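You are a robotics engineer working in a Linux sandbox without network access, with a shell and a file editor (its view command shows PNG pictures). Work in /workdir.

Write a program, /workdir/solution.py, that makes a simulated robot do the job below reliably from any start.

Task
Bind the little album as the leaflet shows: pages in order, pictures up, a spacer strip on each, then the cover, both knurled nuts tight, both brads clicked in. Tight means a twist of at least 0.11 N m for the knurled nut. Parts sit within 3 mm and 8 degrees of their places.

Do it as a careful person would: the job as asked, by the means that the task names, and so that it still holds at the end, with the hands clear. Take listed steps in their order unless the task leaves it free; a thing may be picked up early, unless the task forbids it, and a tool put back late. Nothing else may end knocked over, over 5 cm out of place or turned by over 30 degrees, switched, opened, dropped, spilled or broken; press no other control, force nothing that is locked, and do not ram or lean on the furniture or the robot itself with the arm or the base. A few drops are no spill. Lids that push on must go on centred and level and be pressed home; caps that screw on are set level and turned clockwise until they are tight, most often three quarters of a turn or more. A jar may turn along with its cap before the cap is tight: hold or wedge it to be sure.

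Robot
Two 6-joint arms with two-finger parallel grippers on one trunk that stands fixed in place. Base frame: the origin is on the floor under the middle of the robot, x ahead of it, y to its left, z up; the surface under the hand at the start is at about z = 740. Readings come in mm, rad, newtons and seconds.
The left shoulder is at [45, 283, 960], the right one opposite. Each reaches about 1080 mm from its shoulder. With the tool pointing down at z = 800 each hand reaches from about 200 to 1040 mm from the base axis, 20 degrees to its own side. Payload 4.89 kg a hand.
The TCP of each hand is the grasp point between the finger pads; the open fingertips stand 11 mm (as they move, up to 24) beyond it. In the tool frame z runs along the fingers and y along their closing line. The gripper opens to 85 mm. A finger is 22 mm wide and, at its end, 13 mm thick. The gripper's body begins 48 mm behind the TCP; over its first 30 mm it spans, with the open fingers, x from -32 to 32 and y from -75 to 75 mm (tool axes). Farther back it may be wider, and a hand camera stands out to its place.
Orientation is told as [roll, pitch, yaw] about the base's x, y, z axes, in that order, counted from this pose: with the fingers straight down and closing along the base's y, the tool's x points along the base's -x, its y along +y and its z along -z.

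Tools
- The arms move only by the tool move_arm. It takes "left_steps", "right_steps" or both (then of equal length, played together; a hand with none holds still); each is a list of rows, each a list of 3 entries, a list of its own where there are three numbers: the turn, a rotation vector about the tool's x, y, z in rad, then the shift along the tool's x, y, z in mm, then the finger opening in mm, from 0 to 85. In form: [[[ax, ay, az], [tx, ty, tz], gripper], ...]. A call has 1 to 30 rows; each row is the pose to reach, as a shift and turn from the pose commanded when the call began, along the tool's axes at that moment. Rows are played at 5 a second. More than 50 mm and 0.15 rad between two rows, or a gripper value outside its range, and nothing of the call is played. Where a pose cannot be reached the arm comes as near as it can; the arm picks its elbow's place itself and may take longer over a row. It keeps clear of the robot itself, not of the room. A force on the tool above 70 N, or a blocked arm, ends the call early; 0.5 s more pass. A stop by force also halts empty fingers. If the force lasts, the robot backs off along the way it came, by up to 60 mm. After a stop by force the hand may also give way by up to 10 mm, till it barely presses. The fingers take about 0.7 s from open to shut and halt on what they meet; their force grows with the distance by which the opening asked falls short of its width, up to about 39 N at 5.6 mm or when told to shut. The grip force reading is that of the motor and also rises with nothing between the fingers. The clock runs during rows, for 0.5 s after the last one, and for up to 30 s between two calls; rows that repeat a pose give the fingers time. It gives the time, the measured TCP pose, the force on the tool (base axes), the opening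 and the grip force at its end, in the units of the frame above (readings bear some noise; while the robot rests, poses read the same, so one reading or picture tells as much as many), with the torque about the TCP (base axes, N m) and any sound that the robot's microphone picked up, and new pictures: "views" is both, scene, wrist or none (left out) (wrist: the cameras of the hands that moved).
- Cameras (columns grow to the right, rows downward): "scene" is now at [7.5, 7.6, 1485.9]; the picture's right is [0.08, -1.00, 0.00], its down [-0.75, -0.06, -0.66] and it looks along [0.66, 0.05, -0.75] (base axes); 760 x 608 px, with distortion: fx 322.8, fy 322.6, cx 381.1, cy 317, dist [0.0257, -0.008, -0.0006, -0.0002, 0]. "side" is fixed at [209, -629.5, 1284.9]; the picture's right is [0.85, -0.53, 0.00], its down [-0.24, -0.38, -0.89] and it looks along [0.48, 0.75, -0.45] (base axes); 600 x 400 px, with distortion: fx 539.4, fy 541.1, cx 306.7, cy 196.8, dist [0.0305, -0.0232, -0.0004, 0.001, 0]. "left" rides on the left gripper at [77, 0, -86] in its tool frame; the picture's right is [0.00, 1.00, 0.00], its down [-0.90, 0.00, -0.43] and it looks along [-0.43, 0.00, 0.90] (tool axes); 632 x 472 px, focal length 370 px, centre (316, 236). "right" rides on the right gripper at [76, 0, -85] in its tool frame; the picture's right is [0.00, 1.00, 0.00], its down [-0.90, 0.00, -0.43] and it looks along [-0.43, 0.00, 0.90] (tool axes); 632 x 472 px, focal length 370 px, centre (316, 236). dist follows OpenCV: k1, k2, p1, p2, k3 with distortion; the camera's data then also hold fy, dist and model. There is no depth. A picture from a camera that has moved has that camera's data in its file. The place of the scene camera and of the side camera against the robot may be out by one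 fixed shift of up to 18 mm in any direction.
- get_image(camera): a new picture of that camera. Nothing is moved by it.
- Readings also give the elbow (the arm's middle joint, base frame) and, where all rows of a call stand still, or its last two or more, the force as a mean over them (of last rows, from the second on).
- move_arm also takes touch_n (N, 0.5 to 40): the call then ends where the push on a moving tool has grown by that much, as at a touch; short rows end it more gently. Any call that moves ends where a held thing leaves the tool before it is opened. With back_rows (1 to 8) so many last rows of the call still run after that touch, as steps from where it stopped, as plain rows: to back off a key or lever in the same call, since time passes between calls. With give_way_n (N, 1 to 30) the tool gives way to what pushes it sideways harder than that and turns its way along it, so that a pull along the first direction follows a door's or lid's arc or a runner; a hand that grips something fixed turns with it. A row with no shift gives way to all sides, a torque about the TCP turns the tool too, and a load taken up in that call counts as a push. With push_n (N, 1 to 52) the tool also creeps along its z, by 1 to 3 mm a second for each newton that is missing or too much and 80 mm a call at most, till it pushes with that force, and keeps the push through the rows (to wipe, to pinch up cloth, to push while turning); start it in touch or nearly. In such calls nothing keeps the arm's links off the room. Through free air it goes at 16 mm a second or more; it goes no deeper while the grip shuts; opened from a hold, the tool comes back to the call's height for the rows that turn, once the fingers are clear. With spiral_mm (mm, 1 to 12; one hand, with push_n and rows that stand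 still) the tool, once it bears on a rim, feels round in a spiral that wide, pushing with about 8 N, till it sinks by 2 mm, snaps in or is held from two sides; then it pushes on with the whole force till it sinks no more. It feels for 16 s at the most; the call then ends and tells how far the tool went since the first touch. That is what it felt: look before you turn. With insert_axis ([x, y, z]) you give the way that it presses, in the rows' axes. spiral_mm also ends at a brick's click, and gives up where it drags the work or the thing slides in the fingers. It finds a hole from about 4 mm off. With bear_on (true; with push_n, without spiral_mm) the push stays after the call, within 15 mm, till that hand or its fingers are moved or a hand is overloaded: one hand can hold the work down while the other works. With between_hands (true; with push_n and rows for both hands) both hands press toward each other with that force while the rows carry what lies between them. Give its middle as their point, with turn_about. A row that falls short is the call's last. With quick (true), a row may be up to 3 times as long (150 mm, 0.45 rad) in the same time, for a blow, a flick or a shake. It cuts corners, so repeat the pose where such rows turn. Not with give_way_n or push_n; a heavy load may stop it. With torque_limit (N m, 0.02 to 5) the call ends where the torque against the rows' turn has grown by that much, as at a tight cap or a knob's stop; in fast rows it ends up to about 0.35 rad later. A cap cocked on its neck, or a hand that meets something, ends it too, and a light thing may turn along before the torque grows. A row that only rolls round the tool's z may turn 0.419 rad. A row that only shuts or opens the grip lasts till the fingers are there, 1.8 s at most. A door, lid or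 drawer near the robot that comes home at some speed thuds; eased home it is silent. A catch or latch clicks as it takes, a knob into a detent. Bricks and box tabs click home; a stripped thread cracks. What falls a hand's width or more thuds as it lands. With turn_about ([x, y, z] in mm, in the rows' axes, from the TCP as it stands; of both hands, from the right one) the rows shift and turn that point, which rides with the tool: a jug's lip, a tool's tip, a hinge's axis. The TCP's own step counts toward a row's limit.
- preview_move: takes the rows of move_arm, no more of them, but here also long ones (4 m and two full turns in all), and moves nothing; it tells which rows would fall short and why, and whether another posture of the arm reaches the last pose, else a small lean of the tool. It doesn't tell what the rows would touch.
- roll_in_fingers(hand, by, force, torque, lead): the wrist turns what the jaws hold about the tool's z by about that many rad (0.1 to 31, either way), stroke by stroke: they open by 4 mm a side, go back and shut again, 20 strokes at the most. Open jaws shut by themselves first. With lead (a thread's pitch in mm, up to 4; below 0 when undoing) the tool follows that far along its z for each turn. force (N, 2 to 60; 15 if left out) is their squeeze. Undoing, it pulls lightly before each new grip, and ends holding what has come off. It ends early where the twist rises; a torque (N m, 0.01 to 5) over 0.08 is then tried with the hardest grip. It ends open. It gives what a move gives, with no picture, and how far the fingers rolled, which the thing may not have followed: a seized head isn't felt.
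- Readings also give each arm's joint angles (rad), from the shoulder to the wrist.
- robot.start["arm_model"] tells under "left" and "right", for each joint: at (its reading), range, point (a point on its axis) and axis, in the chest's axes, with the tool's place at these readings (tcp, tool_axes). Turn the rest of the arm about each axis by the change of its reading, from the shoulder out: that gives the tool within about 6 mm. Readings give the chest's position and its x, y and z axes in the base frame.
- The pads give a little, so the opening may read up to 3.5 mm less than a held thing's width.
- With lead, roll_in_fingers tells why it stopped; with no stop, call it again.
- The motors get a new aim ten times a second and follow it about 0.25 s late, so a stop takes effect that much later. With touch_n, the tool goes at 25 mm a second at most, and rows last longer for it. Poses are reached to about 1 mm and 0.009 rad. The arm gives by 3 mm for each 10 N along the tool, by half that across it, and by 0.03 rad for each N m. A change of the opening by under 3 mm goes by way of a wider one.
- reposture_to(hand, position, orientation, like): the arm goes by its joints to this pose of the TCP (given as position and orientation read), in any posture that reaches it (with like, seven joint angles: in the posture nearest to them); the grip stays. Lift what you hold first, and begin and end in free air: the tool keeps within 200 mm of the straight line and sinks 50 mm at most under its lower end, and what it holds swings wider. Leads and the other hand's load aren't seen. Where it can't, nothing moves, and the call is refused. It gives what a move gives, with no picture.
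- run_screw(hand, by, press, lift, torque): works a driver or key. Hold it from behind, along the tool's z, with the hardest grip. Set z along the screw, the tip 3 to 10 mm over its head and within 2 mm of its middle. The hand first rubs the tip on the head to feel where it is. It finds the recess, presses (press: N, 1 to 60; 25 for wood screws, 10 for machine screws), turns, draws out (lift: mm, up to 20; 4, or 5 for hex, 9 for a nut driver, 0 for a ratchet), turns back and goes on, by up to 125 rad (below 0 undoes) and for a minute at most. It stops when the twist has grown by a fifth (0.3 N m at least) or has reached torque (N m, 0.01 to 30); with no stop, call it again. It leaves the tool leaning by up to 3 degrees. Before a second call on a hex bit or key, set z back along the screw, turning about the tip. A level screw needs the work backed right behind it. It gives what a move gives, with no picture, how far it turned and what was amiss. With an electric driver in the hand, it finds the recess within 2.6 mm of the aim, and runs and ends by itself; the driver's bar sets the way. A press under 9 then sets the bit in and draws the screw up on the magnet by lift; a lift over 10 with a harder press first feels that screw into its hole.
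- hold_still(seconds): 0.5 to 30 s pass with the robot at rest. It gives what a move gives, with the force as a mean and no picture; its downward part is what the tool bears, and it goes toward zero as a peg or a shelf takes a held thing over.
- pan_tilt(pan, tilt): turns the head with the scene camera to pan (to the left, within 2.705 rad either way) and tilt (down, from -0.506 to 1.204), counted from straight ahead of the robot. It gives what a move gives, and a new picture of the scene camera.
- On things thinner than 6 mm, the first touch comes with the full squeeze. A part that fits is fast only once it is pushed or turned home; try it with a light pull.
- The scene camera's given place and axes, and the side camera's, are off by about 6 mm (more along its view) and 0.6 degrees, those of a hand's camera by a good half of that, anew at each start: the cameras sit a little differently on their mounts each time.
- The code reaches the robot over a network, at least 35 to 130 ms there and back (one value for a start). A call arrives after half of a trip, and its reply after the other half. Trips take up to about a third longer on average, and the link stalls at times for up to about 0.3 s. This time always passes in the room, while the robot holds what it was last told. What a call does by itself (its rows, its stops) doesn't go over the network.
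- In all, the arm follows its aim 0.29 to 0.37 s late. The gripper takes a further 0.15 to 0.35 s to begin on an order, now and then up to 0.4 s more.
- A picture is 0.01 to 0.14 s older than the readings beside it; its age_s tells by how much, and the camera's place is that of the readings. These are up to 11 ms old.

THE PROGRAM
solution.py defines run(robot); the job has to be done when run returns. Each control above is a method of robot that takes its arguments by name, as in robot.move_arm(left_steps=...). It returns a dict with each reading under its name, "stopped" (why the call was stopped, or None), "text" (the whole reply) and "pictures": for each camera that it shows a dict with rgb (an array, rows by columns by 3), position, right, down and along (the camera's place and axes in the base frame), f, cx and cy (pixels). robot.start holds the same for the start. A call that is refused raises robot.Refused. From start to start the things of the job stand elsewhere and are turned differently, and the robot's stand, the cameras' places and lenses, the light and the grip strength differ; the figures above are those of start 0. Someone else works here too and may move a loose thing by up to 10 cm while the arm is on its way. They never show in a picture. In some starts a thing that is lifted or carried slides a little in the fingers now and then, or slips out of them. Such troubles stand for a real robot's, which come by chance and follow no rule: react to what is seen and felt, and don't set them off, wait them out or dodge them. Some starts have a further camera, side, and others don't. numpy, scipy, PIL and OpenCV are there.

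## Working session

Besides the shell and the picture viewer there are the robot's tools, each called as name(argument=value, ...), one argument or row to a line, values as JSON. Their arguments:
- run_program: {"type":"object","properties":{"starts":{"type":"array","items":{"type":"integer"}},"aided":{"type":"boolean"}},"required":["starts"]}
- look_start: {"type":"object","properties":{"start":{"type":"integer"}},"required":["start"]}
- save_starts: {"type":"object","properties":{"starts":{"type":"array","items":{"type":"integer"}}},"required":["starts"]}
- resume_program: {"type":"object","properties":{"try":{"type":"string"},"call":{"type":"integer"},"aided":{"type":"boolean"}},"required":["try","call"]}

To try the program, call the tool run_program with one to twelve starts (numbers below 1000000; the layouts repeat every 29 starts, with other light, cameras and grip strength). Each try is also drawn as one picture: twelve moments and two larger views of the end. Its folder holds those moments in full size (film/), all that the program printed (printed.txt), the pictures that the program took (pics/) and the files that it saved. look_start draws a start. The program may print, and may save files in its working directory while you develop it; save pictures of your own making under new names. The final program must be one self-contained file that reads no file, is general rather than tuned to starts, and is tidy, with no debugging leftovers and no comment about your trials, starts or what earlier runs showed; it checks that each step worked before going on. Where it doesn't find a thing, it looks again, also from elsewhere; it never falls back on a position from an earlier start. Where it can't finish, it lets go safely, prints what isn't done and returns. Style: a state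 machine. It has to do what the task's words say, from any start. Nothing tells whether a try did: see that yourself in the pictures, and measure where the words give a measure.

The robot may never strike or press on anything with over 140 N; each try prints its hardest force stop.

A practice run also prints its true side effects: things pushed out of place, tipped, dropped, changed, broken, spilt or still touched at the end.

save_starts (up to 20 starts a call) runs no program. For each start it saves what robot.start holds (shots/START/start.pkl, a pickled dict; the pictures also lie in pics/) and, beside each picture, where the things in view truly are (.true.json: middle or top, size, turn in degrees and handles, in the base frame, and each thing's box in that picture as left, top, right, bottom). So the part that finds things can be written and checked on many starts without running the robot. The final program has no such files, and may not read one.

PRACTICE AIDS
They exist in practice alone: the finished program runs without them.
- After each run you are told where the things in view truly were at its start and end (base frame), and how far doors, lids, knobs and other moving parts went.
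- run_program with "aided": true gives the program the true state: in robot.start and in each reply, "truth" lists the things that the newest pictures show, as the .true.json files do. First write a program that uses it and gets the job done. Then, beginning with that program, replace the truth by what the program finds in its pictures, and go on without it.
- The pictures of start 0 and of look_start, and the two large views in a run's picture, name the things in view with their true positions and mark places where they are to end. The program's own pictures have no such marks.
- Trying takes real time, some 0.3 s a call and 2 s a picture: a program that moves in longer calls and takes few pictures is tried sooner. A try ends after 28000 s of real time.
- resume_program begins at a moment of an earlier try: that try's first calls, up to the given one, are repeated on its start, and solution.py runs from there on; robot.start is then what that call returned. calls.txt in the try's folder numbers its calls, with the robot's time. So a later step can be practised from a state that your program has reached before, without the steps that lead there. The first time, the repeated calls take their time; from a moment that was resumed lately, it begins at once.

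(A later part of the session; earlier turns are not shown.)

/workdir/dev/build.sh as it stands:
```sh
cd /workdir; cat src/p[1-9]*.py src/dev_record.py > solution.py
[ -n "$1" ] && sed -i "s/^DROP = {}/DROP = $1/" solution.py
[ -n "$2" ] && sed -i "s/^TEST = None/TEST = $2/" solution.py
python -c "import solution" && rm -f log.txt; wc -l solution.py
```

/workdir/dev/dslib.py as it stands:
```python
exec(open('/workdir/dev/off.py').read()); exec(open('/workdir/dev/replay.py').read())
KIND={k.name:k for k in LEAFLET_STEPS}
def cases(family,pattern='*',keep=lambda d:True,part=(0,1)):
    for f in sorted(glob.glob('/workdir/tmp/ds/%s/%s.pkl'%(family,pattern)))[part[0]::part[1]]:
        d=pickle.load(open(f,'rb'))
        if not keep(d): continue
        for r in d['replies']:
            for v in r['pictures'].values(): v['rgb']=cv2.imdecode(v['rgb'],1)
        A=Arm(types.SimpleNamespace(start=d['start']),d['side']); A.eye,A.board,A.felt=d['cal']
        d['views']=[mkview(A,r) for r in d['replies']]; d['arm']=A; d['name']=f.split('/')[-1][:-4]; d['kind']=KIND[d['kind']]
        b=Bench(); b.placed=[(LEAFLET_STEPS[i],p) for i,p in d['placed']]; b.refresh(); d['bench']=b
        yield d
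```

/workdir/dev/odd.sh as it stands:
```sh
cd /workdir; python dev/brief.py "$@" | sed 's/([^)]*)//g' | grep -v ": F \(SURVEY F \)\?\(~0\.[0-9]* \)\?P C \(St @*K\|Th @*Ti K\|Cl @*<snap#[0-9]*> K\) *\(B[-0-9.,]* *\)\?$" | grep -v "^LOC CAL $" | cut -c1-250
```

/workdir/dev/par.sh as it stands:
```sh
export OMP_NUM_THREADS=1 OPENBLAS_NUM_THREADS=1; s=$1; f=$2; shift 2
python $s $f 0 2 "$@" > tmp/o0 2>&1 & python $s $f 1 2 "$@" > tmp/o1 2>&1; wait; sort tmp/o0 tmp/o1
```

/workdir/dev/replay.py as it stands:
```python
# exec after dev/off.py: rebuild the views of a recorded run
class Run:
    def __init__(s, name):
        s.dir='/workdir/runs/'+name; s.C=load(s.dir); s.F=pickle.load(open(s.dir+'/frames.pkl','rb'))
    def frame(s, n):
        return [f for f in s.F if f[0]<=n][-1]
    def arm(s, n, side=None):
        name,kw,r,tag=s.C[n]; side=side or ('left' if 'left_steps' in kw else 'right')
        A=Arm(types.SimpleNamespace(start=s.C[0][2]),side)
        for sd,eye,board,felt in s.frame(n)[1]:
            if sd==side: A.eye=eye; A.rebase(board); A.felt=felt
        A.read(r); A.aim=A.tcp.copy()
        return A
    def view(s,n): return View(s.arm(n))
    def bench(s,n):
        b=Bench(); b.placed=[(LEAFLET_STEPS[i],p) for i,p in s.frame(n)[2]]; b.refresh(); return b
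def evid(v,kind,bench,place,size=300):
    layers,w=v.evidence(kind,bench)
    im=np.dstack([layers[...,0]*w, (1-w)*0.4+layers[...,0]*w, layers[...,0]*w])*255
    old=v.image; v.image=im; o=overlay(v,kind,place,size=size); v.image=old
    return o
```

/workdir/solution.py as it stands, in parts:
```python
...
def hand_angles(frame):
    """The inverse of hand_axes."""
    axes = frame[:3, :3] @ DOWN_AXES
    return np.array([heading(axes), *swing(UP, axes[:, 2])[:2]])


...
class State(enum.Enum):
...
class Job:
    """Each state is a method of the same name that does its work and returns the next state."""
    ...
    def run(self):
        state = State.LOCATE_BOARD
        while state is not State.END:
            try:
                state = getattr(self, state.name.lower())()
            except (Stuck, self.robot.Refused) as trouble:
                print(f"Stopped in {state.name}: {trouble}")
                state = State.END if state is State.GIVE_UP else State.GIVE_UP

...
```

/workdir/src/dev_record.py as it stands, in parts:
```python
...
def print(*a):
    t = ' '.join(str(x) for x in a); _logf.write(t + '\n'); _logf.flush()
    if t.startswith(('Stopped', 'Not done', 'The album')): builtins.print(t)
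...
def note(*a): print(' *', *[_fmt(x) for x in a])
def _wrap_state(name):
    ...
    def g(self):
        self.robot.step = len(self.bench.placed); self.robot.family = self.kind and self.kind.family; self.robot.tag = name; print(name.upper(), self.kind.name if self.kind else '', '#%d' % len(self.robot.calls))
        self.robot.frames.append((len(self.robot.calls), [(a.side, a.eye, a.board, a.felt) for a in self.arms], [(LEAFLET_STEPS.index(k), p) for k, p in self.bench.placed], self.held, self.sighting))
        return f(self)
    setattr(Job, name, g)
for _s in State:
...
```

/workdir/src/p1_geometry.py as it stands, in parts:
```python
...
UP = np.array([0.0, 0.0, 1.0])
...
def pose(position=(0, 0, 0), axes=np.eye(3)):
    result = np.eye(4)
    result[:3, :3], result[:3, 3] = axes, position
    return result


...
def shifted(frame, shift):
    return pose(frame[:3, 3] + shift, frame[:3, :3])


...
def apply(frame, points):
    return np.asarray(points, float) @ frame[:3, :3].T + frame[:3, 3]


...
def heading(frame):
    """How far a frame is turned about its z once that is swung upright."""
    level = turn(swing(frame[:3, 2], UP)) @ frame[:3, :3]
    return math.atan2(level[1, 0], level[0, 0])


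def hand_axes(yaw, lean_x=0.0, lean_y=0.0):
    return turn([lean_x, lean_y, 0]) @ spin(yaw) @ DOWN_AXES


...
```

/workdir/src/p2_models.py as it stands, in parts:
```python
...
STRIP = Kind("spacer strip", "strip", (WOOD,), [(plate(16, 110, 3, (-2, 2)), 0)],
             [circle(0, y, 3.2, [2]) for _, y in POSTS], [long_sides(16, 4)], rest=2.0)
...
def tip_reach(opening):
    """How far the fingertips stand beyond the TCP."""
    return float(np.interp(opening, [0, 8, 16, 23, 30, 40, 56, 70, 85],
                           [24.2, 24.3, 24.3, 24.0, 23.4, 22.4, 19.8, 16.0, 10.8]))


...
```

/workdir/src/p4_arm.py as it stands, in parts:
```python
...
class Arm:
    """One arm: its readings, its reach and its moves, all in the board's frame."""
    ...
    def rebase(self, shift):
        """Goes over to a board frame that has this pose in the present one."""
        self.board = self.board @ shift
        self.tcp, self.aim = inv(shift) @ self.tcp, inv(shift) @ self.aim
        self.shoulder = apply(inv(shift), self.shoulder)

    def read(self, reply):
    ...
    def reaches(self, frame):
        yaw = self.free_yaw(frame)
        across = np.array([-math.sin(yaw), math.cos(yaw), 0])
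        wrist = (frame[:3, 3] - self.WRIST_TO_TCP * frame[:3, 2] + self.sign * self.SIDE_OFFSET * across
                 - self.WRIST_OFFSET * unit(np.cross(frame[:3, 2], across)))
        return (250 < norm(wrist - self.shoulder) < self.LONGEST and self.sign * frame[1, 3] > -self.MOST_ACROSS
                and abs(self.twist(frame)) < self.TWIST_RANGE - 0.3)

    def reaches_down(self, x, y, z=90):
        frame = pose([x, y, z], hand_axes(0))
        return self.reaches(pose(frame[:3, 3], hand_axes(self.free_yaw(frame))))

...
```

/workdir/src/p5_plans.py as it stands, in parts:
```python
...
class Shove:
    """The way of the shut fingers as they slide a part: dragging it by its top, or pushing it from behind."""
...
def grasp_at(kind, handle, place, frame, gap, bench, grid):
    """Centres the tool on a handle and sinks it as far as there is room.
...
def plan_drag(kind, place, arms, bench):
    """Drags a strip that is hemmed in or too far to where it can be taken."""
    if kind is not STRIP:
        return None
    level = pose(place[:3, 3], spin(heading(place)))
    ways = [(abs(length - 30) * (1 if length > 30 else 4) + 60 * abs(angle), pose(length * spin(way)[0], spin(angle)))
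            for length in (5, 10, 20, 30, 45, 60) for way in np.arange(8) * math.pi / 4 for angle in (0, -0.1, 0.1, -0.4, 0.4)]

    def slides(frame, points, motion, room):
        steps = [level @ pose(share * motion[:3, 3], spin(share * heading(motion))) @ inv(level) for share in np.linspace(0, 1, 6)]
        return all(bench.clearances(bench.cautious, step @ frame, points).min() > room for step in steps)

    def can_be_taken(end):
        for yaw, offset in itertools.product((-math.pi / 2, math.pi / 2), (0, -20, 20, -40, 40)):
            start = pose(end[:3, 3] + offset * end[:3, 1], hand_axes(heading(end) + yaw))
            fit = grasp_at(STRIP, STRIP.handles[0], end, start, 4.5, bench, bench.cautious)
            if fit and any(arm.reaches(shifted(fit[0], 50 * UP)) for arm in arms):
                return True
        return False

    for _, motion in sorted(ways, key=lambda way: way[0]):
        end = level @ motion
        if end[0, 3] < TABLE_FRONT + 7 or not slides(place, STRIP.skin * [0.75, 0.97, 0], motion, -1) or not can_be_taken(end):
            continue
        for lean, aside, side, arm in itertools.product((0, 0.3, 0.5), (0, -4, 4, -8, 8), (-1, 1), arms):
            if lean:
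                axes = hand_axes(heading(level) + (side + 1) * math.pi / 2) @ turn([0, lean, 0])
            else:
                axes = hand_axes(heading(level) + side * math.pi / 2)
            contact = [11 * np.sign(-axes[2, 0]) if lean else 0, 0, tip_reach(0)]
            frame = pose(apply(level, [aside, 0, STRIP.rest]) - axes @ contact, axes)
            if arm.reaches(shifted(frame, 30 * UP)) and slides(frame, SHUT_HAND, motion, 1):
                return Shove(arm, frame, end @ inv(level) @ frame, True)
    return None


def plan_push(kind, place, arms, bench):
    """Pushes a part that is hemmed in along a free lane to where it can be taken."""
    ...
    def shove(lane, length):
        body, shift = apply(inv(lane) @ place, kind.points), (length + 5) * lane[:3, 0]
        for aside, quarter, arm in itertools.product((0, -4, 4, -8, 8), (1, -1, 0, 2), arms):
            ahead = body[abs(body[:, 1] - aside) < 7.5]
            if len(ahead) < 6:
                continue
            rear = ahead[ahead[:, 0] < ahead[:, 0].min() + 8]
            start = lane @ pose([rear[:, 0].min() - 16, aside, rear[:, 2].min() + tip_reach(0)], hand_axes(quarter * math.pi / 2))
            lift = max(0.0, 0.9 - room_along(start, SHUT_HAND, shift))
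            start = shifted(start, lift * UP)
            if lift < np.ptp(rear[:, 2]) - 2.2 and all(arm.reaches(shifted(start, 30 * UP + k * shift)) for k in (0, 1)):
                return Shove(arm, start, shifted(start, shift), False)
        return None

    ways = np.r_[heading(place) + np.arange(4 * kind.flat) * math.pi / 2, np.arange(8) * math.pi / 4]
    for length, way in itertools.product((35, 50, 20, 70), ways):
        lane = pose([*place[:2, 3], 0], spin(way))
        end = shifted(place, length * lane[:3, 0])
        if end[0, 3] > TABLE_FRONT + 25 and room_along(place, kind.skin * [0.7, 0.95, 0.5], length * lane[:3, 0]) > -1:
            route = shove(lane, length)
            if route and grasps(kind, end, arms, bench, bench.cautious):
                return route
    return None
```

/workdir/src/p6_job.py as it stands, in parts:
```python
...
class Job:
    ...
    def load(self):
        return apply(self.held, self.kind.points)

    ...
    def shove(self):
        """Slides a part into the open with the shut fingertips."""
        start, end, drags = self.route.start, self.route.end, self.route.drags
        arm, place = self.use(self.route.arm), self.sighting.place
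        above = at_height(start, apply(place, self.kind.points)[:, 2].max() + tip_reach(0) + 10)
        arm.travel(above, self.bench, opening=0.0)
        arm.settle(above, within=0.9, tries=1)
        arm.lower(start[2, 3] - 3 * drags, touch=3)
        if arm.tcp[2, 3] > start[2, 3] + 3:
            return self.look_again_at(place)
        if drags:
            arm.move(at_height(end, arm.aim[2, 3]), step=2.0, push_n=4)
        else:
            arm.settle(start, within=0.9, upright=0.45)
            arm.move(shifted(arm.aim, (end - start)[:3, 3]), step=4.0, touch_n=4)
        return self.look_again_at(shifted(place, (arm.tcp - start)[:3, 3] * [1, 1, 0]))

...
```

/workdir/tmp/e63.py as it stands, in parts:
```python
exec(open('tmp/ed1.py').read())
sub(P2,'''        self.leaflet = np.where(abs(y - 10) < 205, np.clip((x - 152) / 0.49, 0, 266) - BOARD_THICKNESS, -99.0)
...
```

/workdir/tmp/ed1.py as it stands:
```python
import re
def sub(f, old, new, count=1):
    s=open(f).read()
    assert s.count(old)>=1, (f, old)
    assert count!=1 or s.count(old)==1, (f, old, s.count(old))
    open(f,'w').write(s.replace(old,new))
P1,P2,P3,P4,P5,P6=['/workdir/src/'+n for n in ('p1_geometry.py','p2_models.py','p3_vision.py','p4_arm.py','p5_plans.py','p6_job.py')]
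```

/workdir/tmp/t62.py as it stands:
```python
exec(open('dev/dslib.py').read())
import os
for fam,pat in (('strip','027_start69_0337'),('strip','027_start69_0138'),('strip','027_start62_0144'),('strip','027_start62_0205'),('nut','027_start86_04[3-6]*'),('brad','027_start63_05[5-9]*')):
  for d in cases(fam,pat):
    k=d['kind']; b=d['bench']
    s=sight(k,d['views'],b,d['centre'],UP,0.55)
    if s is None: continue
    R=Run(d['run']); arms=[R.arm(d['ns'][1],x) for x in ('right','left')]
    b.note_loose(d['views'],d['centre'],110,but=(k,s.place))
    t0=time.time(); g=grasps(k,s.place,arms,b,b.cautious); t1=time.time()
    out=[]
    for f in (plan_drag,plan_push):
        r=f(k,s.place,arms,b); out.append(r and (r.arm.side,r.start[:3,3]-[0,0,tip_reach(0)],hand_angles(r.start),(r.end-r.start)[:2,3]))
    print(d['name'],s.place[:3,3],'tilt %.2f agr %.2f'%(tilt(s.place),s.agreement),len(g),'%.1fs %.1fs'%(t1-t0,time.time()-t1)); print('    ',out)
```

```bash
cd /workdir; cat /tmp/bash_jobs.1000/33b132cebf0e/stdout; timeout 560 sh dev/par.sh tmp/t65.py strip 200
```

```text
NONE knurled nut layout 22 step 12 [ 42.98 -11.9   10.7 ] z axis [ 0. -0. -1.] y axis [ 0.95 -0.33  0.  ] 0
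NONE knurled nut layout 22 step 12 [ 54.35 -51.77  12.7 ] z axis [-0.83 -0.56  0.  ] y axis [0. 0. 1.] 0
{'aside': 146, 'push': 18, 'seat': 36}
{'seat': 29, 'aside': 151, 'push': 18, 'NONE': 2}
NONE daisy brad layout 1 step 13 [ 40.19 -10.48  14.71] z axis [0.5  0.86 0.  ] y axis [ 0.85 -0.5   0.16] 0
NONE daisy brad layout 22 step 13 [ 40.78 -59.66  10.54] z axis [-0.24 -0.04 -0.97] y axis [ 0.77  0.6  -0.21] 0
NONE daisy brad layout 22 step 13 [ 46.23 -47.27  11.82] z axis [-0.37 -0.35  0.86] y axis [0.74 0.45 0.5 ] 0
NONE daisy brad layout 22 step 13 [ 49.5  -50.54   9.94] z axis [-1.    0.01  0.  ] y axis [-0.   -0.46 -0.89] 0
NONE daisy brad layout 22 step 14 [ 56.73 -22.09   9.19] z axis [ 0.09 -0.5   0.86] y axis [-0.59  0.67  0.45] 0
NONE daisy brad layout 22 step 14 [ 60.34 -35.21  10.69] z axis [-0.68  0.74  0.  ] y axis [ 0.03  0.02 -1.  ] 0
NONE daisy brad layout 22 step 14 [41.81  3.53 13.77] z axis [-0.06 -0.5   0.86] y axis [-0.99  0.14  0.01] 0
NONE daisy brad layout 22 step 14 [43.95  3.25 14.55] z axis [-0.93 -0.36  0.  ] y axis [-0.36  0.93 -0.01] 0
NONE daisy brad layout 4 step 13 [43.9  30.54 11.72] z axis [ 0.3  -0.41  0.86] y axis [-0.83 -0.55  0.03] 0
NONE daisy brad layout 8 step 14 [ 43.89 -23.21  14.2 ] z axis [-0.42  0.28  0.86] y axis [0.77 0.61 0.18] 0
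NONE daisy brad layout 8 step 14 [43.97 -2.02 10.  ] z axis [0. 0. 1.] y axis [-1.   -0.02  0.  ] 0
{'aside': 81, 'seat': 97, 'push': 19, 'NONE': 3}
{'seat': 96, 'NONE': 8, 'aside': 80, 'push': 16}
{'aside': 151, 'seat': 39, 'dragpush': 9, 'push': 1}
{'seat': 29, 'aside': 160, 'dragpush': 10, 'push': 1}
```

```bash
cd /workdir; cat > tmp/t66.py <<'EOF'
exec(open('/workdir/dev/off.py').read())
st=pickle.load(open(f'shots/0/start.pkl','rb'))
for B in ([833,55,749],[833,105,749],[833,-95,749]):
    arms=[Arm(types.SimpleNamespace(start=st),x) for x in('right','left')]
    for a in arms: a.rebase(pose(B))
    print(B)
    for y in range(120,-121,-40):
        print(y,[max([x for x in range(0,250,2) if a.reaches_down(x,y,55)],default=None) for a in arms])
EOF
python tmp/t66.py
```

```text
[833, 55, 749]
120 [None, 104]
80 [None, 92]
40 [None, 76]
0 [4, 60]
-40 [26, 42]
-80 [46, 20]
-120 [64, None]
[833, 105, 749]
120 [None, 116]
80 [None, 106]
40 [None, 94]
0 [None, 80]
-40 [None, 64]
-80 [20, 46]
-120 [42, 26]
[833, -95, 749]
120 [20, 46]
80 [42, 26]
40 [60, 4]
0 [76, None]
-40 [92, None]
-80 [104, None]
-120 [114, None]
```

```bash
cd /workdir; cat > tmp/e64.py <<'EOF'
exec(open('tmp/ed1.py').read())
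sub(P5,'''        for aside, quarter, arm in itertools.product((0, -4, 4, -8, 8), (1, -1, 0, 2), arms):
''','''        for lean, aside, quarter in itertools.product((0, 0.12, 0.25), (0, -4, 4, -8, 8, -11, 11), (1, -1, 0, 2)):
''')
sub(P5,'''            start = lane @ pose([rear[:, 0].min() - 16, aside, rear[:, 2].min() + tip_reach(0)], hand_axes(quarter * math.pi / 2))
''','''            tip = apply(lane, [rear[:, 0].min() - 16, aside, rear[:, 2].min()])
            start = pose(tip, hand_axes(heading(lane) + quarter * math.pi / 2, 0, -lean)) @ pose(-tip_reach(0) * UP)
''')
sub(P5,'''            if lift < np.ptp(rear[:, 2]) - 2.2 and all(arm.reaches(shifted(start, 30 * UP + k * shift)) for k in (0, 1)):
                return Shove(arm, start, shifted(start, shift), False)
''','''            for arm in arms if lift < np.ptp(rear[:, 2]) - 2.2 else ():
                if all(arm.reaches(shifted(start, 30 * UP + k * shift)) for k in (0, 1)):
                    return Shove(arm, start, shifted(start, shift), False)
''')
sub(P5,"itertools.product((35, 50, 20, 70), ways)","itertools.product((35, 50, 20, 70, 90), ways)")
sub(P5,'''        for lean, aside, quarter in itertools.product((0, 0.12, 0.25), (0, -4, 4, -8, 8, -11, 11), (1, -1, 0, 2)):
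            ahead = body[abs(body[:, 1] - aside) < 7.5]
''','''        for lean, aside, quarter in itertools.product((0, 0.12, 0.25), (0, -4, 4, -8, 8, -12, 12), (1, -1, 0, 2)):
            ahead = body[abs(body[:, 1] - aside) < (9 if quarter % 2 else 6)]
''')
sub(P5,'''            if len(ahead) < 6:
                continue
            rear''','''            if len(ahead) < 0.1 * len(body):
                continue
            rear''')
EOF
python tmp/e64.py; python tmp/t62.py | grep -v 63_05[6-9]; timeout 500 sh dev/par.sh tmp/t65.py brad 200
```

```text
027_start69_0337 [-39.09   3.67  11.18] tilt 0.97 agr 0.96 0 0.2s 0.3s
     [('right', array([-47.05,   2.84,  13.18]), array([-1.47,  0.  ,  0.  ]), array([-18.89, -23.3 ])), ('right', array([-39.65, -67.92,   9.3 ]), array([0.1, 0. , 0. ]), array([-4.16, 39.78]))]
027_start69_0138 [-37.92   3.36   9.82] tilt 0.82 agr 0.97 0 0.2s 0.3s
     [('right', array([-45.89,   2.69,  11.82]), array([-1.49,  0.  ,  0.  ]), array([-19.35, -22.93])), ('right', array([-39.89, -68.17,   5.6 ]), array([0.08, 0.  , 0.  ]), array([-3.37, 39.86]))]
027_start62_0144 [ 43.63 -10.39   6.7 ] tilt 0.00 agr 0.96 0 0.3s 0.4s
     [('right', array([ 43.63, -10.39,   8.7 ]), array([-1.58,  0.  ,  0.  ]), array([30.  , -0.15])), ('right', array([ 43.27, -81.39,   5.6 ]), array([-0.01,  0.  ,  0.  ]), array([ 0.2, 40. ]))]
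027_start62_0205 [46.6  -9.64  2.  ] tilt 0.00 agr 0.97 0 0.3s 0.5s
     [('right', array([54.6 , -9.64,  4.  ]), array([-1.57,  0.  ,  0.  ]), array([30.  , -0.02])), ('right', array([ 50.56, -80.64,   0.9 ]), array([-0.,  0.,  0.]), array([ 0.02, 40.  ]))]
027_start86_0433 [  9.05 -74.07  12.16] tilt 1.43 agr 0.85 0 0.2s 0.7s
     [None, ('right', array([ 32.83, -74.07,  15.9 ]), array([-1.57,  0.  ,  0.  ]), array([-55.,   0.]))]
027_start86_0443 [  8.68 -74.55  13.1 ] tilt 1.56 agr 0.78 0 0.2s 0.5s
     [None, ('right', array([ 31.71, -68.49,  21.1 ]), array([-0.79,  0.  ,  0.  ]), array([-28.28, -28.28]))]
027_start86_0453 [  8.89 -73.87  10.9 ] tilt 1.56 agr 0.68 0 0.2s 0.8s
     [None, ('right', array([ 31.41, -73.87,  15.9 ]), array([-1.57,  0.  ,  0.  ]), array([-55.,   0.]))]
027_start86_0463 [  8.81 -74.2   12.04] tilt 1.45 agr 0.86 0 0.2s 1.0s
     [None, ('right', array([ 32.33, -74.2 ,  15.9 ]), array([-1.57,  0.  ,  0.  ]), array([-55.,   0.]))]
027_start63_0556 [ 51.77 -33.47   7.16] tilt 0.51 agr 0.93 0 0.2s 1.0s
     [None, ('right', array([55.77, -6.42,  0.9 ]), array([-0.,  0.,  0.]), array([ -0., -40.]))]
027_start63_0558 [ 50.06 -33.59   9.36] tilt 0.57 agr 0.95 0 0.3s 0.9s
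     [None, ('right', array([54.06, -6.48,  0.9 ]), array([-0.,  0.,  0.]), array([ -0., -40.]))]
     [None, ('right', array([54.7, -6.7,  0.9]), array([-0.,  0.,  0.]), array([ -0., -40.]))]
     [None, ('right', array([54.18, -6.75,  0.91]), array([-0.,  0.,  0.]), array([ -0., -40.]))]
     [None, ('right', array([ 36.94, -65.48,  21.1 ]), array([2.36, 0.  , 0.  ]), array([28.28, 28.28]))]
     [None, ('right', array([54.2 , -6.44,  0.9 ]), array([-0.,  0.,  0.]), array([ -0., -40.]))]
NONE daisy brad layout 1 step 13 [ 40.19 -10.48  14.71] z axis [0.5  0.86 0.  ] y axis [ 0.85 -0.5   0.16] 0
NONE daisy brad layout 22 step 14 [41.81  3.53 13.77] z axis [-0.06 -0.5   0.86] y axis [-0.99  0.14  0.01] 0
NONE daisy brad layout 22 step 14 [43.95  3.25 14.55] z axis [-0.93 -0.36  0.  ] y axis [-0.36  0.93 -0.01] 0
{'aside': 81, 'seat': 97, 'push': 21, 'NONE': 1}
{'seat': 96, 'push': 22, 'aside': 80, 'NONE': 2}
```

```bash
cd /workdir; cat > tmp/e65.py <<'EOF'
exec(open('tmp/ed1.py').read())
sub(P5,"np.ptp(rear[:, 2]) - 2.2 else","np.ptp(rear[:, 2]) - (2.2 if kind.flat else 6) else")
EOF
python tmp/e65.py; timeout 570 sh dev/par.sh tmp/t65.py page 120
```

```text
NONE blue page layout 22 step 4 [ 53.94 -52.54  22.93] z axis [ 0.78 -0.04  0.62] y axis [0.05 1.   0.  ] 0
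NONE blue page layout 22 step 4 [61.74  5.34 22.93] z axis [0.78 0.01 0.62] y axis [-0.01  1.    0.  ] 0
NONE front cover layout 4 step 10 [-65.54  -8.55   7.5 ] z axis [0. 0. 1.] y axis [0.11 0.99 0.  ] 0
NONE front cover layout 7 step 10 [66.7   2.55 15.88] z axis [0.48 0.   0.88] y axis [-0.01  1.    0.  ] 0
NONE front cover layout 8 step 10 [61.94  0.51 10.28] z axis [-0.1 -0.   1. ] y axis [-0.03  1.    0.  ] 0
NONE green page layout 1 step 6 [ 47.85 -53.23  22.93] z axis [ 0.78 -0.1   0.62] y axis [0.13 0.99 0.  ] 0
NONE purple page layout 1 step 8 [ 21.31 122.92  22.93] z axis [0.78 0.09 0.62] y axis [-0.11  0.99  0.  ] 0
NONE red page layout 1 step 0 [  47.04 -119.57   22.93] z axis [0.78 0.03 0.62] y axis [-0.04  1.    0.  ] 0
NONE red page layout 8 step 0 [ 45.07 -27.73  22.93] z axis [ 0.78 -0.08  0.62] y axis [0.1  0.99 0.  ] 0
NONE yellow page layout 22 step 2 [ 73.09 -45.32  22.93] z axis [ 0.74 -0.27  0.62] y axis [0.34 0.94 0.  ] 0
NONE yellow page layout 8 step 2 [62.67 46.87 22.93] z axis [ 0.77 -0.16  0.62] y axis [0.2  0.98 0.  ] 0
{'NONE': 9, 'seat': 84, 'aside': 22, 'push': 5}
{'seat': 91, 'aside': 24, 'push': 3, 'NONE': 2}
```

```bash
cd /workdir; cat > tmp/e66.py <<'EOF'
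exec(open('tmp/ed1.py').read())
sub(P5,'''    """Drags a strip that is hemmed in or too far to where it can be taken."""
    if kind is not STRIP:
''','''    """Drags a flat part that is hemmed in or too far to where it can be taken."""
    if not kind.flat:
''')
sub(P5,"grasp_at(STRIP, STRIP.handles[0], end,","grasp_at(kind, kind.handles[0], end,")
sub(P5,"slides(place, STRIP.skin * [0.75, 0.97, 0], motion, -1)","slides(place, kind.skin * [0.75, 0.97, 0], motion, -1)")
sub(P5,"apply(level, [aside, 0, STRIP.rest])","apply(level, [aside, 0, kind.rest])")
sub(P6,"if arm.tcp[2, 3] > start[2, 3] + 3:","if arm.tcp[2, 3] > start[2, 3] + (8 if drags else 3):")
EOF
python tmp/e66.py; timeout 570 sh dev/par.sh tmp/t65.py page 120
```

```text
NONE blue page layout 22 step 4 [ 53.94 -52.54  22.93] z axis [ 0.78 -0.04  0.62] y axis [0.05 1.   0.  ] 0
drag blue page layout 22 step 4 [61.74  5.34 22.93] z axis [0.78 0.01 0.62] y axis [-0.01  1.    0.  ] 0
drag front cover layout 4 step 10 [-65.54  -8.55   7.5 ] z axis [0. 0. 1.] y axis [0.11 0.99 0.  ] 0
drag front cover layout 7 step 10 [66.7   2.55 15.88] z axis [0.48 0.   0.88] y axis [-0.01  1.    0.  ] 0
drag front cover layout 8 step 10 [61.94  0.51 10.28] z axis [-0.1 -0.   1. ] y axis [-0.03  1.    0.  ] 0
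drag green page layout 1 step 6 [ 47.85 -53.23  22.93] z axis [ 0.78 -0.1   0.62] y axis [0.13 0.99 0.  ] 0
drag purple page layout 1 step 8 [ 21.31 122.92  22.93] z axis [0.78 0.09 0.62] y axis [-0.11  0.99  0.  ] 0
drag red page layout 1 step 0 [  47.04 -119.57   22.93] z axis [0.78 0.03 0.62] y axis [-0.04  1.    0.  ] 0
drag red page layout 8 step 0 [ 45.07 -27.73  22.93] z axis [ 0.78 -0.08  0.62] y axis [0.1  0.99 0.  ] 0
drag yellow page layout 22 step 2 [ 73.09 -45.32  22.93] z axis [ 0.74 -0.27  0.62] y axis [0.34 0.94 0.  ] 0
drag yellow page layout 8 step 2 [62.67 46.87 22.93] z axis [ 0.77 -0.16  0.62] y axis [0.2  0.98 0.  ] 0
{'drag': 9, 'seat': 84, 'aside': 22, 'dragpush': 5}
{'seat': 91, 'aside': 24, 'dragpush': 3, 'drag': 1, 'NONE': 1}
```

```bash
cd /workdir; cat > tmp/e67.py <<'EOF'
exec(open('tmp/ed1.py').read())
sub(P6,'''            except (Stuck, self.robot.Refused) as trouble:
''','''            except (Stuck, self.robot.Refused, ArithmeticError, IndexError, ValueError, cv2.error) as trouble:
''')
sub('src/dev_record.py','''        return f(self)
    setattr''','''        try: return f(self)
        except Exception: print(traceback.format_exc()); raise
    setattr''')
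EOF
python tmp/e67.py
cat > dev/exp_push.py <<'EOF'

_plan0 = Job.plan
def _push_first(self):
    if self.plans == 0 and self.kind.family != 'page':
        self.plans = 1
        self.route = plan_push(self.kind, self.sighting.place, self.arms, self.bench)
        if self.route:
            note("shove", self.route.drags, self.route.start[:3, 3], hand_angles(self.route.start), self.route.end[:3, 3])
            return State.SHOVE
    return _plan0(self)
Job.plan = _push_first
EOF
sh dev/build.sh "{'page':0.15,'strip':0.3,'nut':0.6,'brad':0.6}"; cat dev/exp_push.py >> solution.py; python -c "import solution"; rm -f log.txt; mkdir -p dev/bak3; cp src/* dev/bak3/; du -sh runs; df -h . | tail -1
```

```text
1897 solution.py
4.8G	runs
/dev/vda        252G  7.1G   75G   9% /
```

run_program(
  starts=[63,86,69,67,70,73],
  aided=true,
)

```text
start 63: the program ran to its end; ended at 1607 s after 668 calls; force stops 0; side effects: none; picture: runs/028_start63/film.png
truly, at the start (base frame, mm): red page middle [701.0, 300.0, 761.0], turned -90.0 degrees; spacer strip middle [610.0, -20.0, 751.0], turned 41.0 degrees; yellow page middle [598.0, 157.0, 761.0], turned -90.0 degrees; spacer strip middle [724.0, -270.0, 751.0], turned -82.0 degrees; blue page middle [804.0, 157.0, 761.0], turned -90.0 degrees; spacer strip middle [672.0, -347.0, 751.0], turned 86.0 degrees; green page middle [598.0, 300.0, 761.0], turned -90.0 degrees; spacer strip middle [583.0, -374.0, 749.0], turned 99.0 degrees; purple page middle [701.0, 157.0, 761.0], turned -90.0 degrees; spacer strip middle [691.0, -173.0, 757.0], turned 146.0 degrees; front cover middle [804.0, 300.0, 761.0], turned -90.0 degrees; knurled nut middle [792.0, -400.0, 746.0], turned 166.0 degrees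; knurled nut middle [834.0, -34.0, 755.0], turned -20.0 degrees; daisy brad middle [780.0, -85.0, 757.0], turned 23.0 degrees; daisy brad middle [791.0, -46.0, 757.0], turned 21.0 degrees; album project board middle [693.0, 5.0, 750.0], turned -90.0 degrees
truly, at the end (base frame, mm): red page middle [732.0, 6.0, 758.0], turned -89.0 degrees; spacer strip middle [751.0, 5.0, 760.0], turned 90.0 degrees; yellow page middle [731.0, 6.0, 765.0], turned -89.0 degrees; spacer strip middle [751.0, 5.0, 774.0], turned -89.0 degrees; blue page middle [731.0, 4.0, 772.0], turned -89.0 degrees; spacer strip middle [751.0, 6.0, 781.0], turned 91.0 degrees; green page middle [731.0, 5.0, 779.0], turned -89.0 degrees; spacer strip middle [751.0, 5.0, 788.0], turned 91.0 degrees; purple page middle [731.0, 5.0, 786.0], turned -89.0 degrees; spacer strip middle [751.0, 5.0, 767.0], turned -90.0 degrees; front cover middle [731.0, 4.0, 793.0], turned -89.0 degrees; knurled nut middle [752.0, -31.0, 801.0], turned 125.0 degrees; knurled nut middle [751.0, 41.0, 802.0], turned -27.0 degrees; daisy brad middle [717.0, -37.0, 798.0], turned 91.0 degrees; daisy brad middle [716.0, 45.0, 798.0], turned -90.0 degrees; folded teal baby t-shirt middle [708.0, -656.0, 770.0], turned -89.0 degrees
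The album is bound.

start 86: the program ran to its end; ended at 1322 s after 538 calls; force stops 0; side effects: none; picture: runs/028_start86/film.png
truly, at the start (base frame, mm): red page middle [701.0, 350.0, 761.0], turned -90.0 degrees; spacer strip middle [726.0, -148.0, 751.0], turned 119.0 degrees; yellow page middle [598.0, 207.0, 761.0], turned -90.0 degrees; spacer strip middle [694.0, -347.0, 747.0], turned -118.0 degrees; blue page middle [804.0, 207.0, 761.0], turned -90.0 degrees; spacer strip middle [827.0, -257.0, 751.0], turned 84.0 degrees; green page middle [598.0, 350.0, 761.0], turned -90.0 degrees; spacer strip middle [560.0, -178.0, 751.0], turned -34.0 degrees; purple page middle [701.0, 207.0, 761.0], turned -90.0 degrees; spacer strip middle [585.0, 73.0, 751.0], turned 75.0 degrees; front cover middle [804.0, 350.0, 761.0], turned -90.0 degrees; knurled nut middle [739.0, -91.0, 755.0], turned 88.0 degrees; knurled nut middle [574.0, -212.0, 755.0], turned -47.0 degrees; daisy brad middle [662.0, 54.0, 757.0], turned -130.0 degrees; daisy brad middle [770.0, -33.0, 757.0], turned 112.0 degrees; album project board middle [693.0, 55.0, 750.0], turned -90.0 degrees
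truly, at the end (base frame, mm): red page middle [733.0, 51.0, 758.0], turned -89.0 degrees; spacer strip middle [754.0, 51.0, 767.0], turned 91.0 degrees; yellow page middle [733.0, 50.0, 765.0], turned -89.0 degrees; spacer strip middle [754.0, 51.0, 788.0], turned -89.0 degrees; blue page middle [734.0, 50.0, 772.0], turned -89.0 degrees; spacer strip middle [754.0, 50.0, 781.0], turned 91.0 degrees; green page middle [733.0, 51.0, 779.0], turned -90.0 degrees; spacer strip middle [754.0, 52.0, 774.0], turned -89.0 degrees; purple page middle [734.0, 51.0, 786.0], turned -89.0 degrees; spacer strip middle [753.0, 51.0, 760.0], turned 91.0 degrees; front cover middle [734.0, 51.0, 792.0], turned -89.0 degrees; knurled nut middle [754.0, 15.0, 801.0], turned -13.0 degrees; knurled nut middle [753.0, 87.0, 801.0], turned 177.0 degrees; daisy brad middle [720.0, 91.0, 798.0], turned 30.0 degrees; daisy brad middle [721.0, 9.0, 798.0], turned 158.0 degrees; folded teal baby t-shirt middle [707.0, -606.0, 770.0], turned -89.0 degrees
The album is bound.

start 69: the program ran to its end; ended at 920 s after 340 calls; force stops 0; side effects: none; picture: runs/028_start69/film.png
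truly, at the start (base frame, mm): red page middle [651.0, 300.0, 761.0], turned -90.0 degrees; spacer strip middle [801.0, -309.0, 751.0], turned -68.0 degrees; yellow page middle [548.0, 157.0, 761.0], turned -90.0 degrees; spacer strip middle [565.0, 21.0, 751.0], turned 143.0 degrees; blue page middle [754.0, 157.0, 761.0], turned -90.0 degrees; spacer strip middle [632.0, -387.0, 747.0], turned 36.0 degrees; green page middle [548.0, 300.0, 761.0], turned -90.0 degrees; spacer strip middle [770.0, 19.0, 751.0], turned 123.0 degrees; purple page middle [651.0, 157.0, 761.0], turned -90.0 degrees; spacer strip middle [673.0, -263.0, 751.0], turned 58.0 degrees; front cover middle [754.0, 300.0, 761.0], turned -90.0 degrees; knurled nut middle [784.0, -124.0, 755.0], turned 9.0 degrees; knurled nut middle [733.0, -364.0, 748.0], turned -97.0 degrees; daisy brad middle [597.0, -80.0, 757.0], turned 180.0 degrees; daisy brad middle [518.0, -59.0, 757.0], turned 92.0 degrees; back cover middle [683.0, 5.0, 778.0], turned -90.0 degrees
truly, at the end (base frame, mm): red page middle [684.0, 6.0, 758.0], turned -90.0 degrees; spacer strip middle [818.0, -295.0, 742.0], turned -90.0 degrees; yellow page middle [683.0, 6.0, 765.0], turned -90.0 degrees; spacer strip middle [702.0, 6.0, 767.0], turned 90.0 degrees; blue page middle [682.0, 7.0, 772.0], turned -90.0 degrees; spacer strip middle [703.0, 6.0, 780.0], turned 90.0 degrees; green page middle [683.0, 5.0, 779.0], turned -90.0 degrees; spacer strip middle [703.0, 6.0, 760.0], turned 90.0 degrees; purple page middle [684.0, 5.0, 786.0], turned -90.0 degrees; spacer strip middle [703.0, 7.0, 773.0], turned 89.0 degrees; front cover middle [753.0, 301.0, 761.0], turned -90.0 degrees; knurled nut middle [784.0, -123.0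, 755.0], turned 9.0 degrees; knurled nut middle [733.0, -363.0, 748.0], turned -99.0 degrees; daisy brad middle [597.0, -80.0, 757.0], turned 180.0 degrees; daisy brad middle [517.0, -59.0, 757.0], turned 92.0 degrees; folded teal baby t-shirt middle [657.0, -656.0, 770.0], turned -89.0 degrees
Stopped in SURVEY: no spacer strip was found
Not done: spacer strip, front cover, knurled nut, knurled nut, daisy brad, daisy brad

start 67: the program ran to its end; ended at 845 s after 319 calls; force stops 0; side effects: none; picture: runs/028_start67/film.png
truly, at the start (base frame, mm): red page middle [701.0, 300.0, 761.0], turned -90.0 degrees; spacer strip middle [626.0, -5.0, 751.0], turned -151.0 degrees; yellow page middle [598.0, 157.0, 761.0], turned -90.0 degrees; spacer strip middle [869.0, -289.0, 742.0], turned -88.0 degrees; blue page middle [804.0, 157.0, 761.0], turned -90.0 degrees; spacer strip middle [806.0, -370.0, 742.0], turned -176.0 degrees; green page middle [598.0, 300.0, 761.0], turned -90.0 degrees; spacer strip middle [682.0, -249.0, 751.0], turned -89.0 degrees; purple page middle [701.0, 157.0, 761.0], turned -90.0 degrees; spacer strip middle [784.0, -174.0, 751.0], turned -89.0 degrees; front cover middle [804.0, 300.0, 761.0], turned -90.0 degrees; knurled nut middle [658.0, -131.0, 755.0], turned -149.0 degrees; knurled nut middle [806.0, -232.0, 755.0], turned -129.0 degrees; daisy brad middle [608.0, -230.0, 757.0], turned -143.0 degrees; daisy brad middle [580.0, -149.0, 757.0], turned 29.0 degrees; back cover middle [733.0, 5.0, 778.0], turned -90.0 degrees
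truly, at the end (base frame, mm): red page middle [731.0, 5.0, 758.0], turned -91.0 degrees; spacer strip middle [752.0, 6.0, 760.0], turned -91.0 degrees; yellow page middle [731.0, 5.0, 765.0], turned -90.0 degrees; spacer strip middle [869.0, -289.0, 742.0], turned -88.0 degrees; blue page middle [732.0, 5.0, 772.0], turned -90.0 degrees; spacer strip middle [751.0, 6.0, 780.0], turned -90.0 degrees; green page middle [731.0, 6.0, 779.0], turned -90.0 degrees; spacer strip middle [750.0, 6.0, 773.0], turned -90.0 degrees; purple page middle [731.0, 6.0, 786.0], turned -91.0 degrees; spacer strip middle [751.0, 5.0, 767.0], turned -90.0 degrees; front cover middle [803.0, 299.0, 761.0], turned -90.0 degrees; knurled nut middle [741.0, -161.0, 755.0], turned -149.0 degrees; knurled nut middle [804.0, -233.0, 755.0], turned -129.0 degrees; daisy brad middle [606.0, -230.0, 757.0], turned -143.0 degrees; daisy brad middle [578.0, -149.0, 757.0], turned 29.0 degrees; folded teal baby t-shirt middle [707.0, -656.0, 770.0], turned -89.0 degrees
Stopped in SURVEY: no spacer strip was found
Not done: spacer strip, front cover, knurled nut, knurled nut, daisy brad, daisy brad

start 70: the program ran to its end; ended at 1740 s after 708 calls; force stops 0; side effects: none; picture: runs/028_start70/film.png
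truly, at the start (base frame, mm): red page middle [651.0, 250.0, 761.0], turned -90.0 degrees; spacer strip middle [507.0, -169.0, 751.0], turned 71.0 degrees; yellow page middle [548.0, 107.0, 761.0], turned -90.0 degrees; spacer strip middle [586.0, -13.0, 751.0], turned 154.0 degrees; blue page middle [754.0, 107.0, 761.0], turned -90.0 degrees; spacer strip middle [731.0, -265.0, 751.0], turned -90.0 degrees; green page middle [548.0, 250.0, 761.0], turned -90.0 degrees; spacer strip middle [736.0, -151.0, 760.0], turned 174.0 degrees; purple page middle [651.0, 107.0, 761.0], turned -90.0 degrees; spacer strip middle [528.0, -209.0, 760.0], turned 81.0 degrees; front cover middle [754.0, 250.0, 761.0], turned -90.0 degrees; knurled nut middle [761.0, -125.0, 755.0], turned -80.0 degrees; knurled nut middle [480.0, -307.0, 755.0], turned 99.0 degrees; daisy brad middle [528.0, -365.0, 757.0], turned -148.0 degrees; daisy brad middle [570.0, -339.0, 757.0], turned 103.0 degrees; back cover middle [683.0, -45.0, 778.0], turned -90.0 degrees
truly, at the end (base frame, mm): red page middle [679.0, -45.0, 758.0], turned -90.0 degrees; spacer strip middle [699.0, -44.0, 774.0], turned 90.0 degrees; yellow page middle [679.0, -45.0, 765.0], turned -90.0 degrees; spacer strip middle [698.0, -44.0, 760.0], turned 90.0 degrees; blue page middle [679.0, -44.0, 772.0], turned -90.0 degrees; spacer strip middle [699.0, -45.0, 788.0], turned -89.0 degrees; green page middle [679.0, -45.0, 779.0], turned -90.0 degrees; spacer strip middle [699.0, -45.0, 767.0], turned -90.0 degrees; purple page middle [679.0, -44.0, 786.0], turned -90.0 degrees; spacer strip middle [698.0, -44.0, 781.0], turned 90.0 degrees; front cover middle [679.0, -44.0, 793.0], turned -90.0 degrees; knurled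 nut middle [699.0, -80.0, 801.0], turned -163.0 degrees; knurled nut middle [699.0, -8.0, 801.0], turned 49.0 degrees; daisy brad middle [665.0, -85.0, 798.0], turned 29.0 degrees; daisy brad middle [665.0, -3.0, 798.0], turned 90.0 degrees; folded teal baby t-shirt middle [657.0, -706.0, 770.0], turned -89.0 degrees
The album is bound.

start 73: the program ran to its end; ended at 1518 s after 627 calls; force stops 0; side effects: none; picture: runs/028_start73/film.png
truly, at the start (base frame, mm): red page middle [601.0, 200.0, 761.0], turned -90.0 degrees; spacer strip middle [631.0, -476.0, 748.0], turned 123.0 degrees; yellow page middle [498.0, 57.0, 761.0], turned -90.0 degrees; spacer strip middle [530.0, -478.0, 748.0], turned 44.0 degrees; blue page middle [704.0, 57.0, 761.0], turned -90.0 degrees; spacer strip middle [496.0, -293.0, 757.0], turned -102.0 degrees; green page middle [498.0, 200.0, 761.0], turned -90.0 degrees; spacer strip middle [439.0, -252.0, 751.0], turned -77.0 degrees; purple page middle [601.0, 57.0, 761.0], turned -90.0 degrees; spacer strip middle [544.0, -110.0, 751.0], turned 89.0 degrees; front cover middle [704.0, 200.0, 761.0], turned -90.0 degrees; knurled nut middle [703.0, -47.0, 755.0], turned -41.0 degrees; knurled nut middle [775.0, -385.0, 746.0], turned 103.0 degrees; daisy brad middle [702.0, -333.0, 757.0], turned 177.0 degrees; daisy brad middle [650.0, -204.0, 766.0], turned -121.0 degrees; back cover middle [633.0, -95.0, 778.0], turned -90.0 degrees
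truly, at the end (base frame, mm): red page middle [625.0, -97.0, 758.0], turned -90.0 degrees; spacer strip middle [646.0, -99.0, 781.0], turned -90.0 degrees; yellow page middle [626.0, -97.0, 765.0], turned -90.0 degrees; spacer strip middle [645.0, -97.0, 788.0], turned 90.0 degrees; blue page middle [626.0, -98.0, 772.0], turned -90.0 degrees; spacer strip middle [645.0, -97.0, 767.0], turned -90.0 degrees; green page middle [626.0, -98.0, 779.0], turned -90.0 degrees; spacer strip middle [645.0, -98.0, 774.0], turned -90.0 degrees; purple page middle [625.0, -98.0, 786.0], turned -90.0 degrees; spacer strip middle [646.0, -97.0, 760.0], turned 91.0 degrees; front cover middle [626.0, -97.0, 793.0], turned -90.0 degrees; knurled nut middle [645.0, -62.0, 801.0], turned -103.0 degrees; knurled nut middle [646.0, -134.0, 801.0], turned 26.0 degrees; daisy brad middle [612.0, -138.0, 798.0], turned 151.0 degrees; daisy brad middle [612.0, -56.0, 798.0], turned -91.0 degrees; folded teal baby t-shirt middle [607.0, -756.0, 770.0], turned -89.0 degrees
The album is bound.
```

```bash
cd /workdir; sh dev/odd.sh 028_start63 028_start86 028_start69 028_start67 028_start70 028_start73; python dev/collect.py 'runs/028*'; echo; grep "seen\|plan\|survey sp\|before\|shove" runs/028_start67/log.txt | tail -22 | cut -c1-190; grep "survey sp" runs/028_start67/log.txt | head -1
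```

```text
== 028_start63
#45 spacer: F PUSH F P C LOST#67 K  F P C St K  
#111 spacer: F ~0.90 PUSH F ~0.91 P ASIDE F P C St @K B-1.4,-1.0  
#157 blue: F P C LOST#168 K  F ~0.17 ~0.18 P C St K B-0.3,1.0  
#195 spacer: F PUSH F P C St @@K  
#247 spacer: F ~0.19 PUSH F ~0.33 P ASIDE F P C St @K  
#290 purple: F P C LOST#301 K  F ~0.01 P C St @K  
#329 spacer: F ~0.25 PUSH F ~0.27 P ASIDE F P C St @K  
#388 knurle: F SURVEY F PUSH F P C LOST#413 F P ASIDE F ~1.51 P ASIDE F P C Th @Ti K  
#514 knurle: F PUSH F P C LOST#529 F P C Th Ti K  
#597 daisy: F PUSH F ~0.59 P F ~0.56 P C Cl @<snap#622> K  
#629 daisy: F ~0.58 ~0.58 PUSH F ~0.57 P C LOST#646 F ~0.61 P C Cl @<snap#661> K  
#668 daisy: FIN The album is bound. cpu 186.200278789 
== 028_start86
#45 spacer: F PUSH F P C LOST#61 K  F P C St @K B0.4,-4.0  
#107 spacer: F PUSH F P C St K  
#150 spacer: F PUSH F P C St K  
#175 green: F P C LOST#183 K  F ~0.50 ~0.49 P C St K  
#211 spacer: F PUSH F P C St K  
#253 spacer: F ~0.27 P ASIDE F P C St K  
#296 knurle: F SURVEY F PUSH F P C Th Ti K  
#372 knurle: F PUSH F ~0.37 P ASIDE F P C LOST#397 F P C Th Ti K  
#462 daisy: F PUSH F ~0.56 P C LOST#474 F ~1.48 ~1.56 PUSH F ~1.57 P ASIDE F P C Cl <snap#506> K B0.7,0.3  
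#513 daisy: F PUSH F ~0.58 P C LOST#528 F K <snap#535>  
#538 daisy: FIN The album is bound. cpu 175.390891145 
== 028_start69
#43 spacer: F PUSH F P C St K  
#85 spacer: F PUSH F P C LOST#99 K  F P C St K  
#122 blue: F P C LOST#130 K  F ~0.20 ~0.21 P F ~0.13 ~0.13 P C St K  
#163 spacer: F PUSH F P C St @K  
#206 spacer: F PUSH F F ~0.39 P ASIDE F P C LOST#242 K  F ~0.15 ~0.33 P ASIDE F P C St @K  
#297 spacer: F F SURVEY F F SURVEY F F SURVEY F ~0.47 F SURVEY F F SURVEY Traceback : Stopped in SURVEY: no spacer strip was found GIVEUP cpu 163.291722652 
== 028_start67
#45 spacer: F PUSH F P C St @K  
#77 yellow: F P C LOST#87 K  F ~0.33 ~0.33 P C St K  
#114 spacer: F PUSH F P C St K  
#160 spacer: F PUSH F ~0.06 P ASIDE F P C St @K  
#219 spacer: F F DRAG F P C St @K  
#269 spacer: F F F SURVEY F F F SURVEY F F SURVEY F F SURVEY F F SURVEY Traceback : Stopped in SURVEY: no spacer strip was found GIVEUP cpu 143.18975760200001 
== 028_start70
#44 spacer: F PUSH F P C St @K  
#88 spacer: F PUSH F P C St @K B-2.8,-0.2  
#133 spacer: F PUSH F P F DRAG F ~0.48 P ASIDE F P C LOST#175 K  F PUSH F DRAG F P ASIDE F P C St @K B-0.1,-1.2  
#252 spacer: F ~0.07 PUSH F P C St @K  
#304 spacer: F PUSH F ~0.04 P C LOST#325 K  F DRAG F PUSH F DRAG F P C St @K  
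#375 front: F P C LOST#385 K  F ~0.13 ~0.13 P C St @K  
#415 knurle: F SURVEY F PUSH F P C LOST#438 F P C Th Ti K  
#502 knurle: F PUSH F P C LOST#516 F P C Th Ti K  
#585 daisy: F ~0.59 PUSH F ~0.58 P C LOST#602 F ~1.54 ~1.58 P ASIDE F ~0.55 P C LOST#626 F ~2.64 P ASIDE F ~1.54 P ASIDE F ~0.52 P C Cl <snap#669> K  
#676 daisy: F ~0.58 PUSH F ~0.56 P C LOST#690 F ~0.48 P C Cl <snap#701> K B0.6,0.6  
#708 daisy: FIN The album is bound. cpu 239.84957047700001 
== 028_start73
#45 spacer: F PUSH F P C St @K B-1.4,-2.7  
#97 spacer: F ~0.89 PUSH F ~0.89 P ASIDE F P C LOST#124 K  F ~0.46 ~0.46 P ASIDE F P C St @K B-2.0,-0.3  
#183 spacer: F PUSH F P C St @K  
#209 green: F P C LOST#218 K  F ~0.43 ~0.43 P C St @K B-0.0,1.3  
#246 spacer: F ~0.30 PUSH F ~0.36 P ASIDE F P C St @K  
#303 spacer: F ~0.27 PUSH F ~0.27 P ASIDE F P C LOST#327 K  F ~0.96 P ASIDE F P C St K  
#384 knurle: F SURVEY F P C LOST#399 F ~0.24 P C Th Ti K  
#471 knurle: F SURVEY F PUSH F P C Th @Ti K  
#551 daisy: F PUSH F ~0.59 P C LOST#570 F ~0.06 K <snap#576>  
#579 daisy: F PUSH F ~1.56 P ASIDE F ~0.55 P C LOST#607 F ~0.49 P C Cl @<snap#620> K  
#627 daisy: FIN The album is bound. cpu 191.809359554 
028_start63 42; 028_start67 25; 028_start69 30; 028_start70 54; 028_start73 38; 028_start86 36; 
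 * before [-0.06 -0.43  0.  ] 0.001 0.964
 * seen spacer strip at [ 140.16 -292.52   -7.  ] yaw 0.04 tilt 0.00 level True agr 0.85
 * seen spacer strip at [  76.98 -373.67   -7.  ] yaw 1.66 tilt 0.00 level True agr 0.91
 * shove True [  77.32 -377.66   19.2 ] [0.09 0.   0.  ] [ 100.27 -396.98   19.2 ]
 * seen spacer strip at [  99.27 -392.4    -7.  ] yaw 1.65 tilt 0.00 level True agr 0.89
 * plan right at [  99.27 -392.4    15.44] ang [0.08 0.   0.  ] w 16.0 open 28.0 cost 0.5 -> seat [20.   0.  31.5] yaw 3.14 tilt 0.00
 * before [ 0.03 -0.17  0.  ] 0.002 0.924
 * seen purple page at [-31.11 152.33  10.6 ] yaw 0.00 tilt 0.00 level True agr 0.96
 * plan left at [-31.11 152.33  26.8 ] ang [-1.57  0.    0.  ] w 56.0 open 68.0 cost 0.4 -> seat [ 0.   0.  35.1] yaw 0.00 tilt 0.00
 * before [-0.29 -0.11  0.  ] 0.000 0.967
 * seen spacer strip at [ 140.45 -292.54   -7.  ] yaw 0.04 tilt 0.00 level True agr 0.90
 * seen spacer strip at [ 139.86 -292.67   -7.  ] yaw 0.05 tilt 0.00 level True agr 0.86
 * seen spacer strip None
 * survey spacer strip [(0.91, array([ 140., -292.])), (0.43, array([-248., -504.]))]
 * seen spacer strip at [ 139.79 -292.37   -7.  ] yaw 0.05 tilt 0.00 level True agr 0.89
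 * seen spacer strip None
 * survey spacer strip [(0.91, array([ 138., -292.]))]
 * seen spacer strip at [ 140.04 -292.36   -7.  ] yaw 0.04 tilt 0.00 level True agr 0.85
 * survey spacer strip [(0.9, array([ 140., -292.]))]
 * seen spacer strip at [ 140.16 -292.74   -7.  ] yaw 0.04 tilt 0.00 level True agr 0.85
 * survey spacer strip [(0.9, array([ 140., -292.]))]
 * seen spacer strip at [ 139.72 -292.33   -7.  ] yaw 0.05 tilt 0.00 level True agr 0.89
 * survey spacer strip [(0.95, array([-108.,  -10.])), (0.94, array([  54., -180.])), (0.92, array([ -50., -256.])), (0.92, array([ 136., -292.])), (0.92, array([  74., -374.])), (0.43, array([ 110., -352.])), (0.42, array([-246., -504.]))]
```

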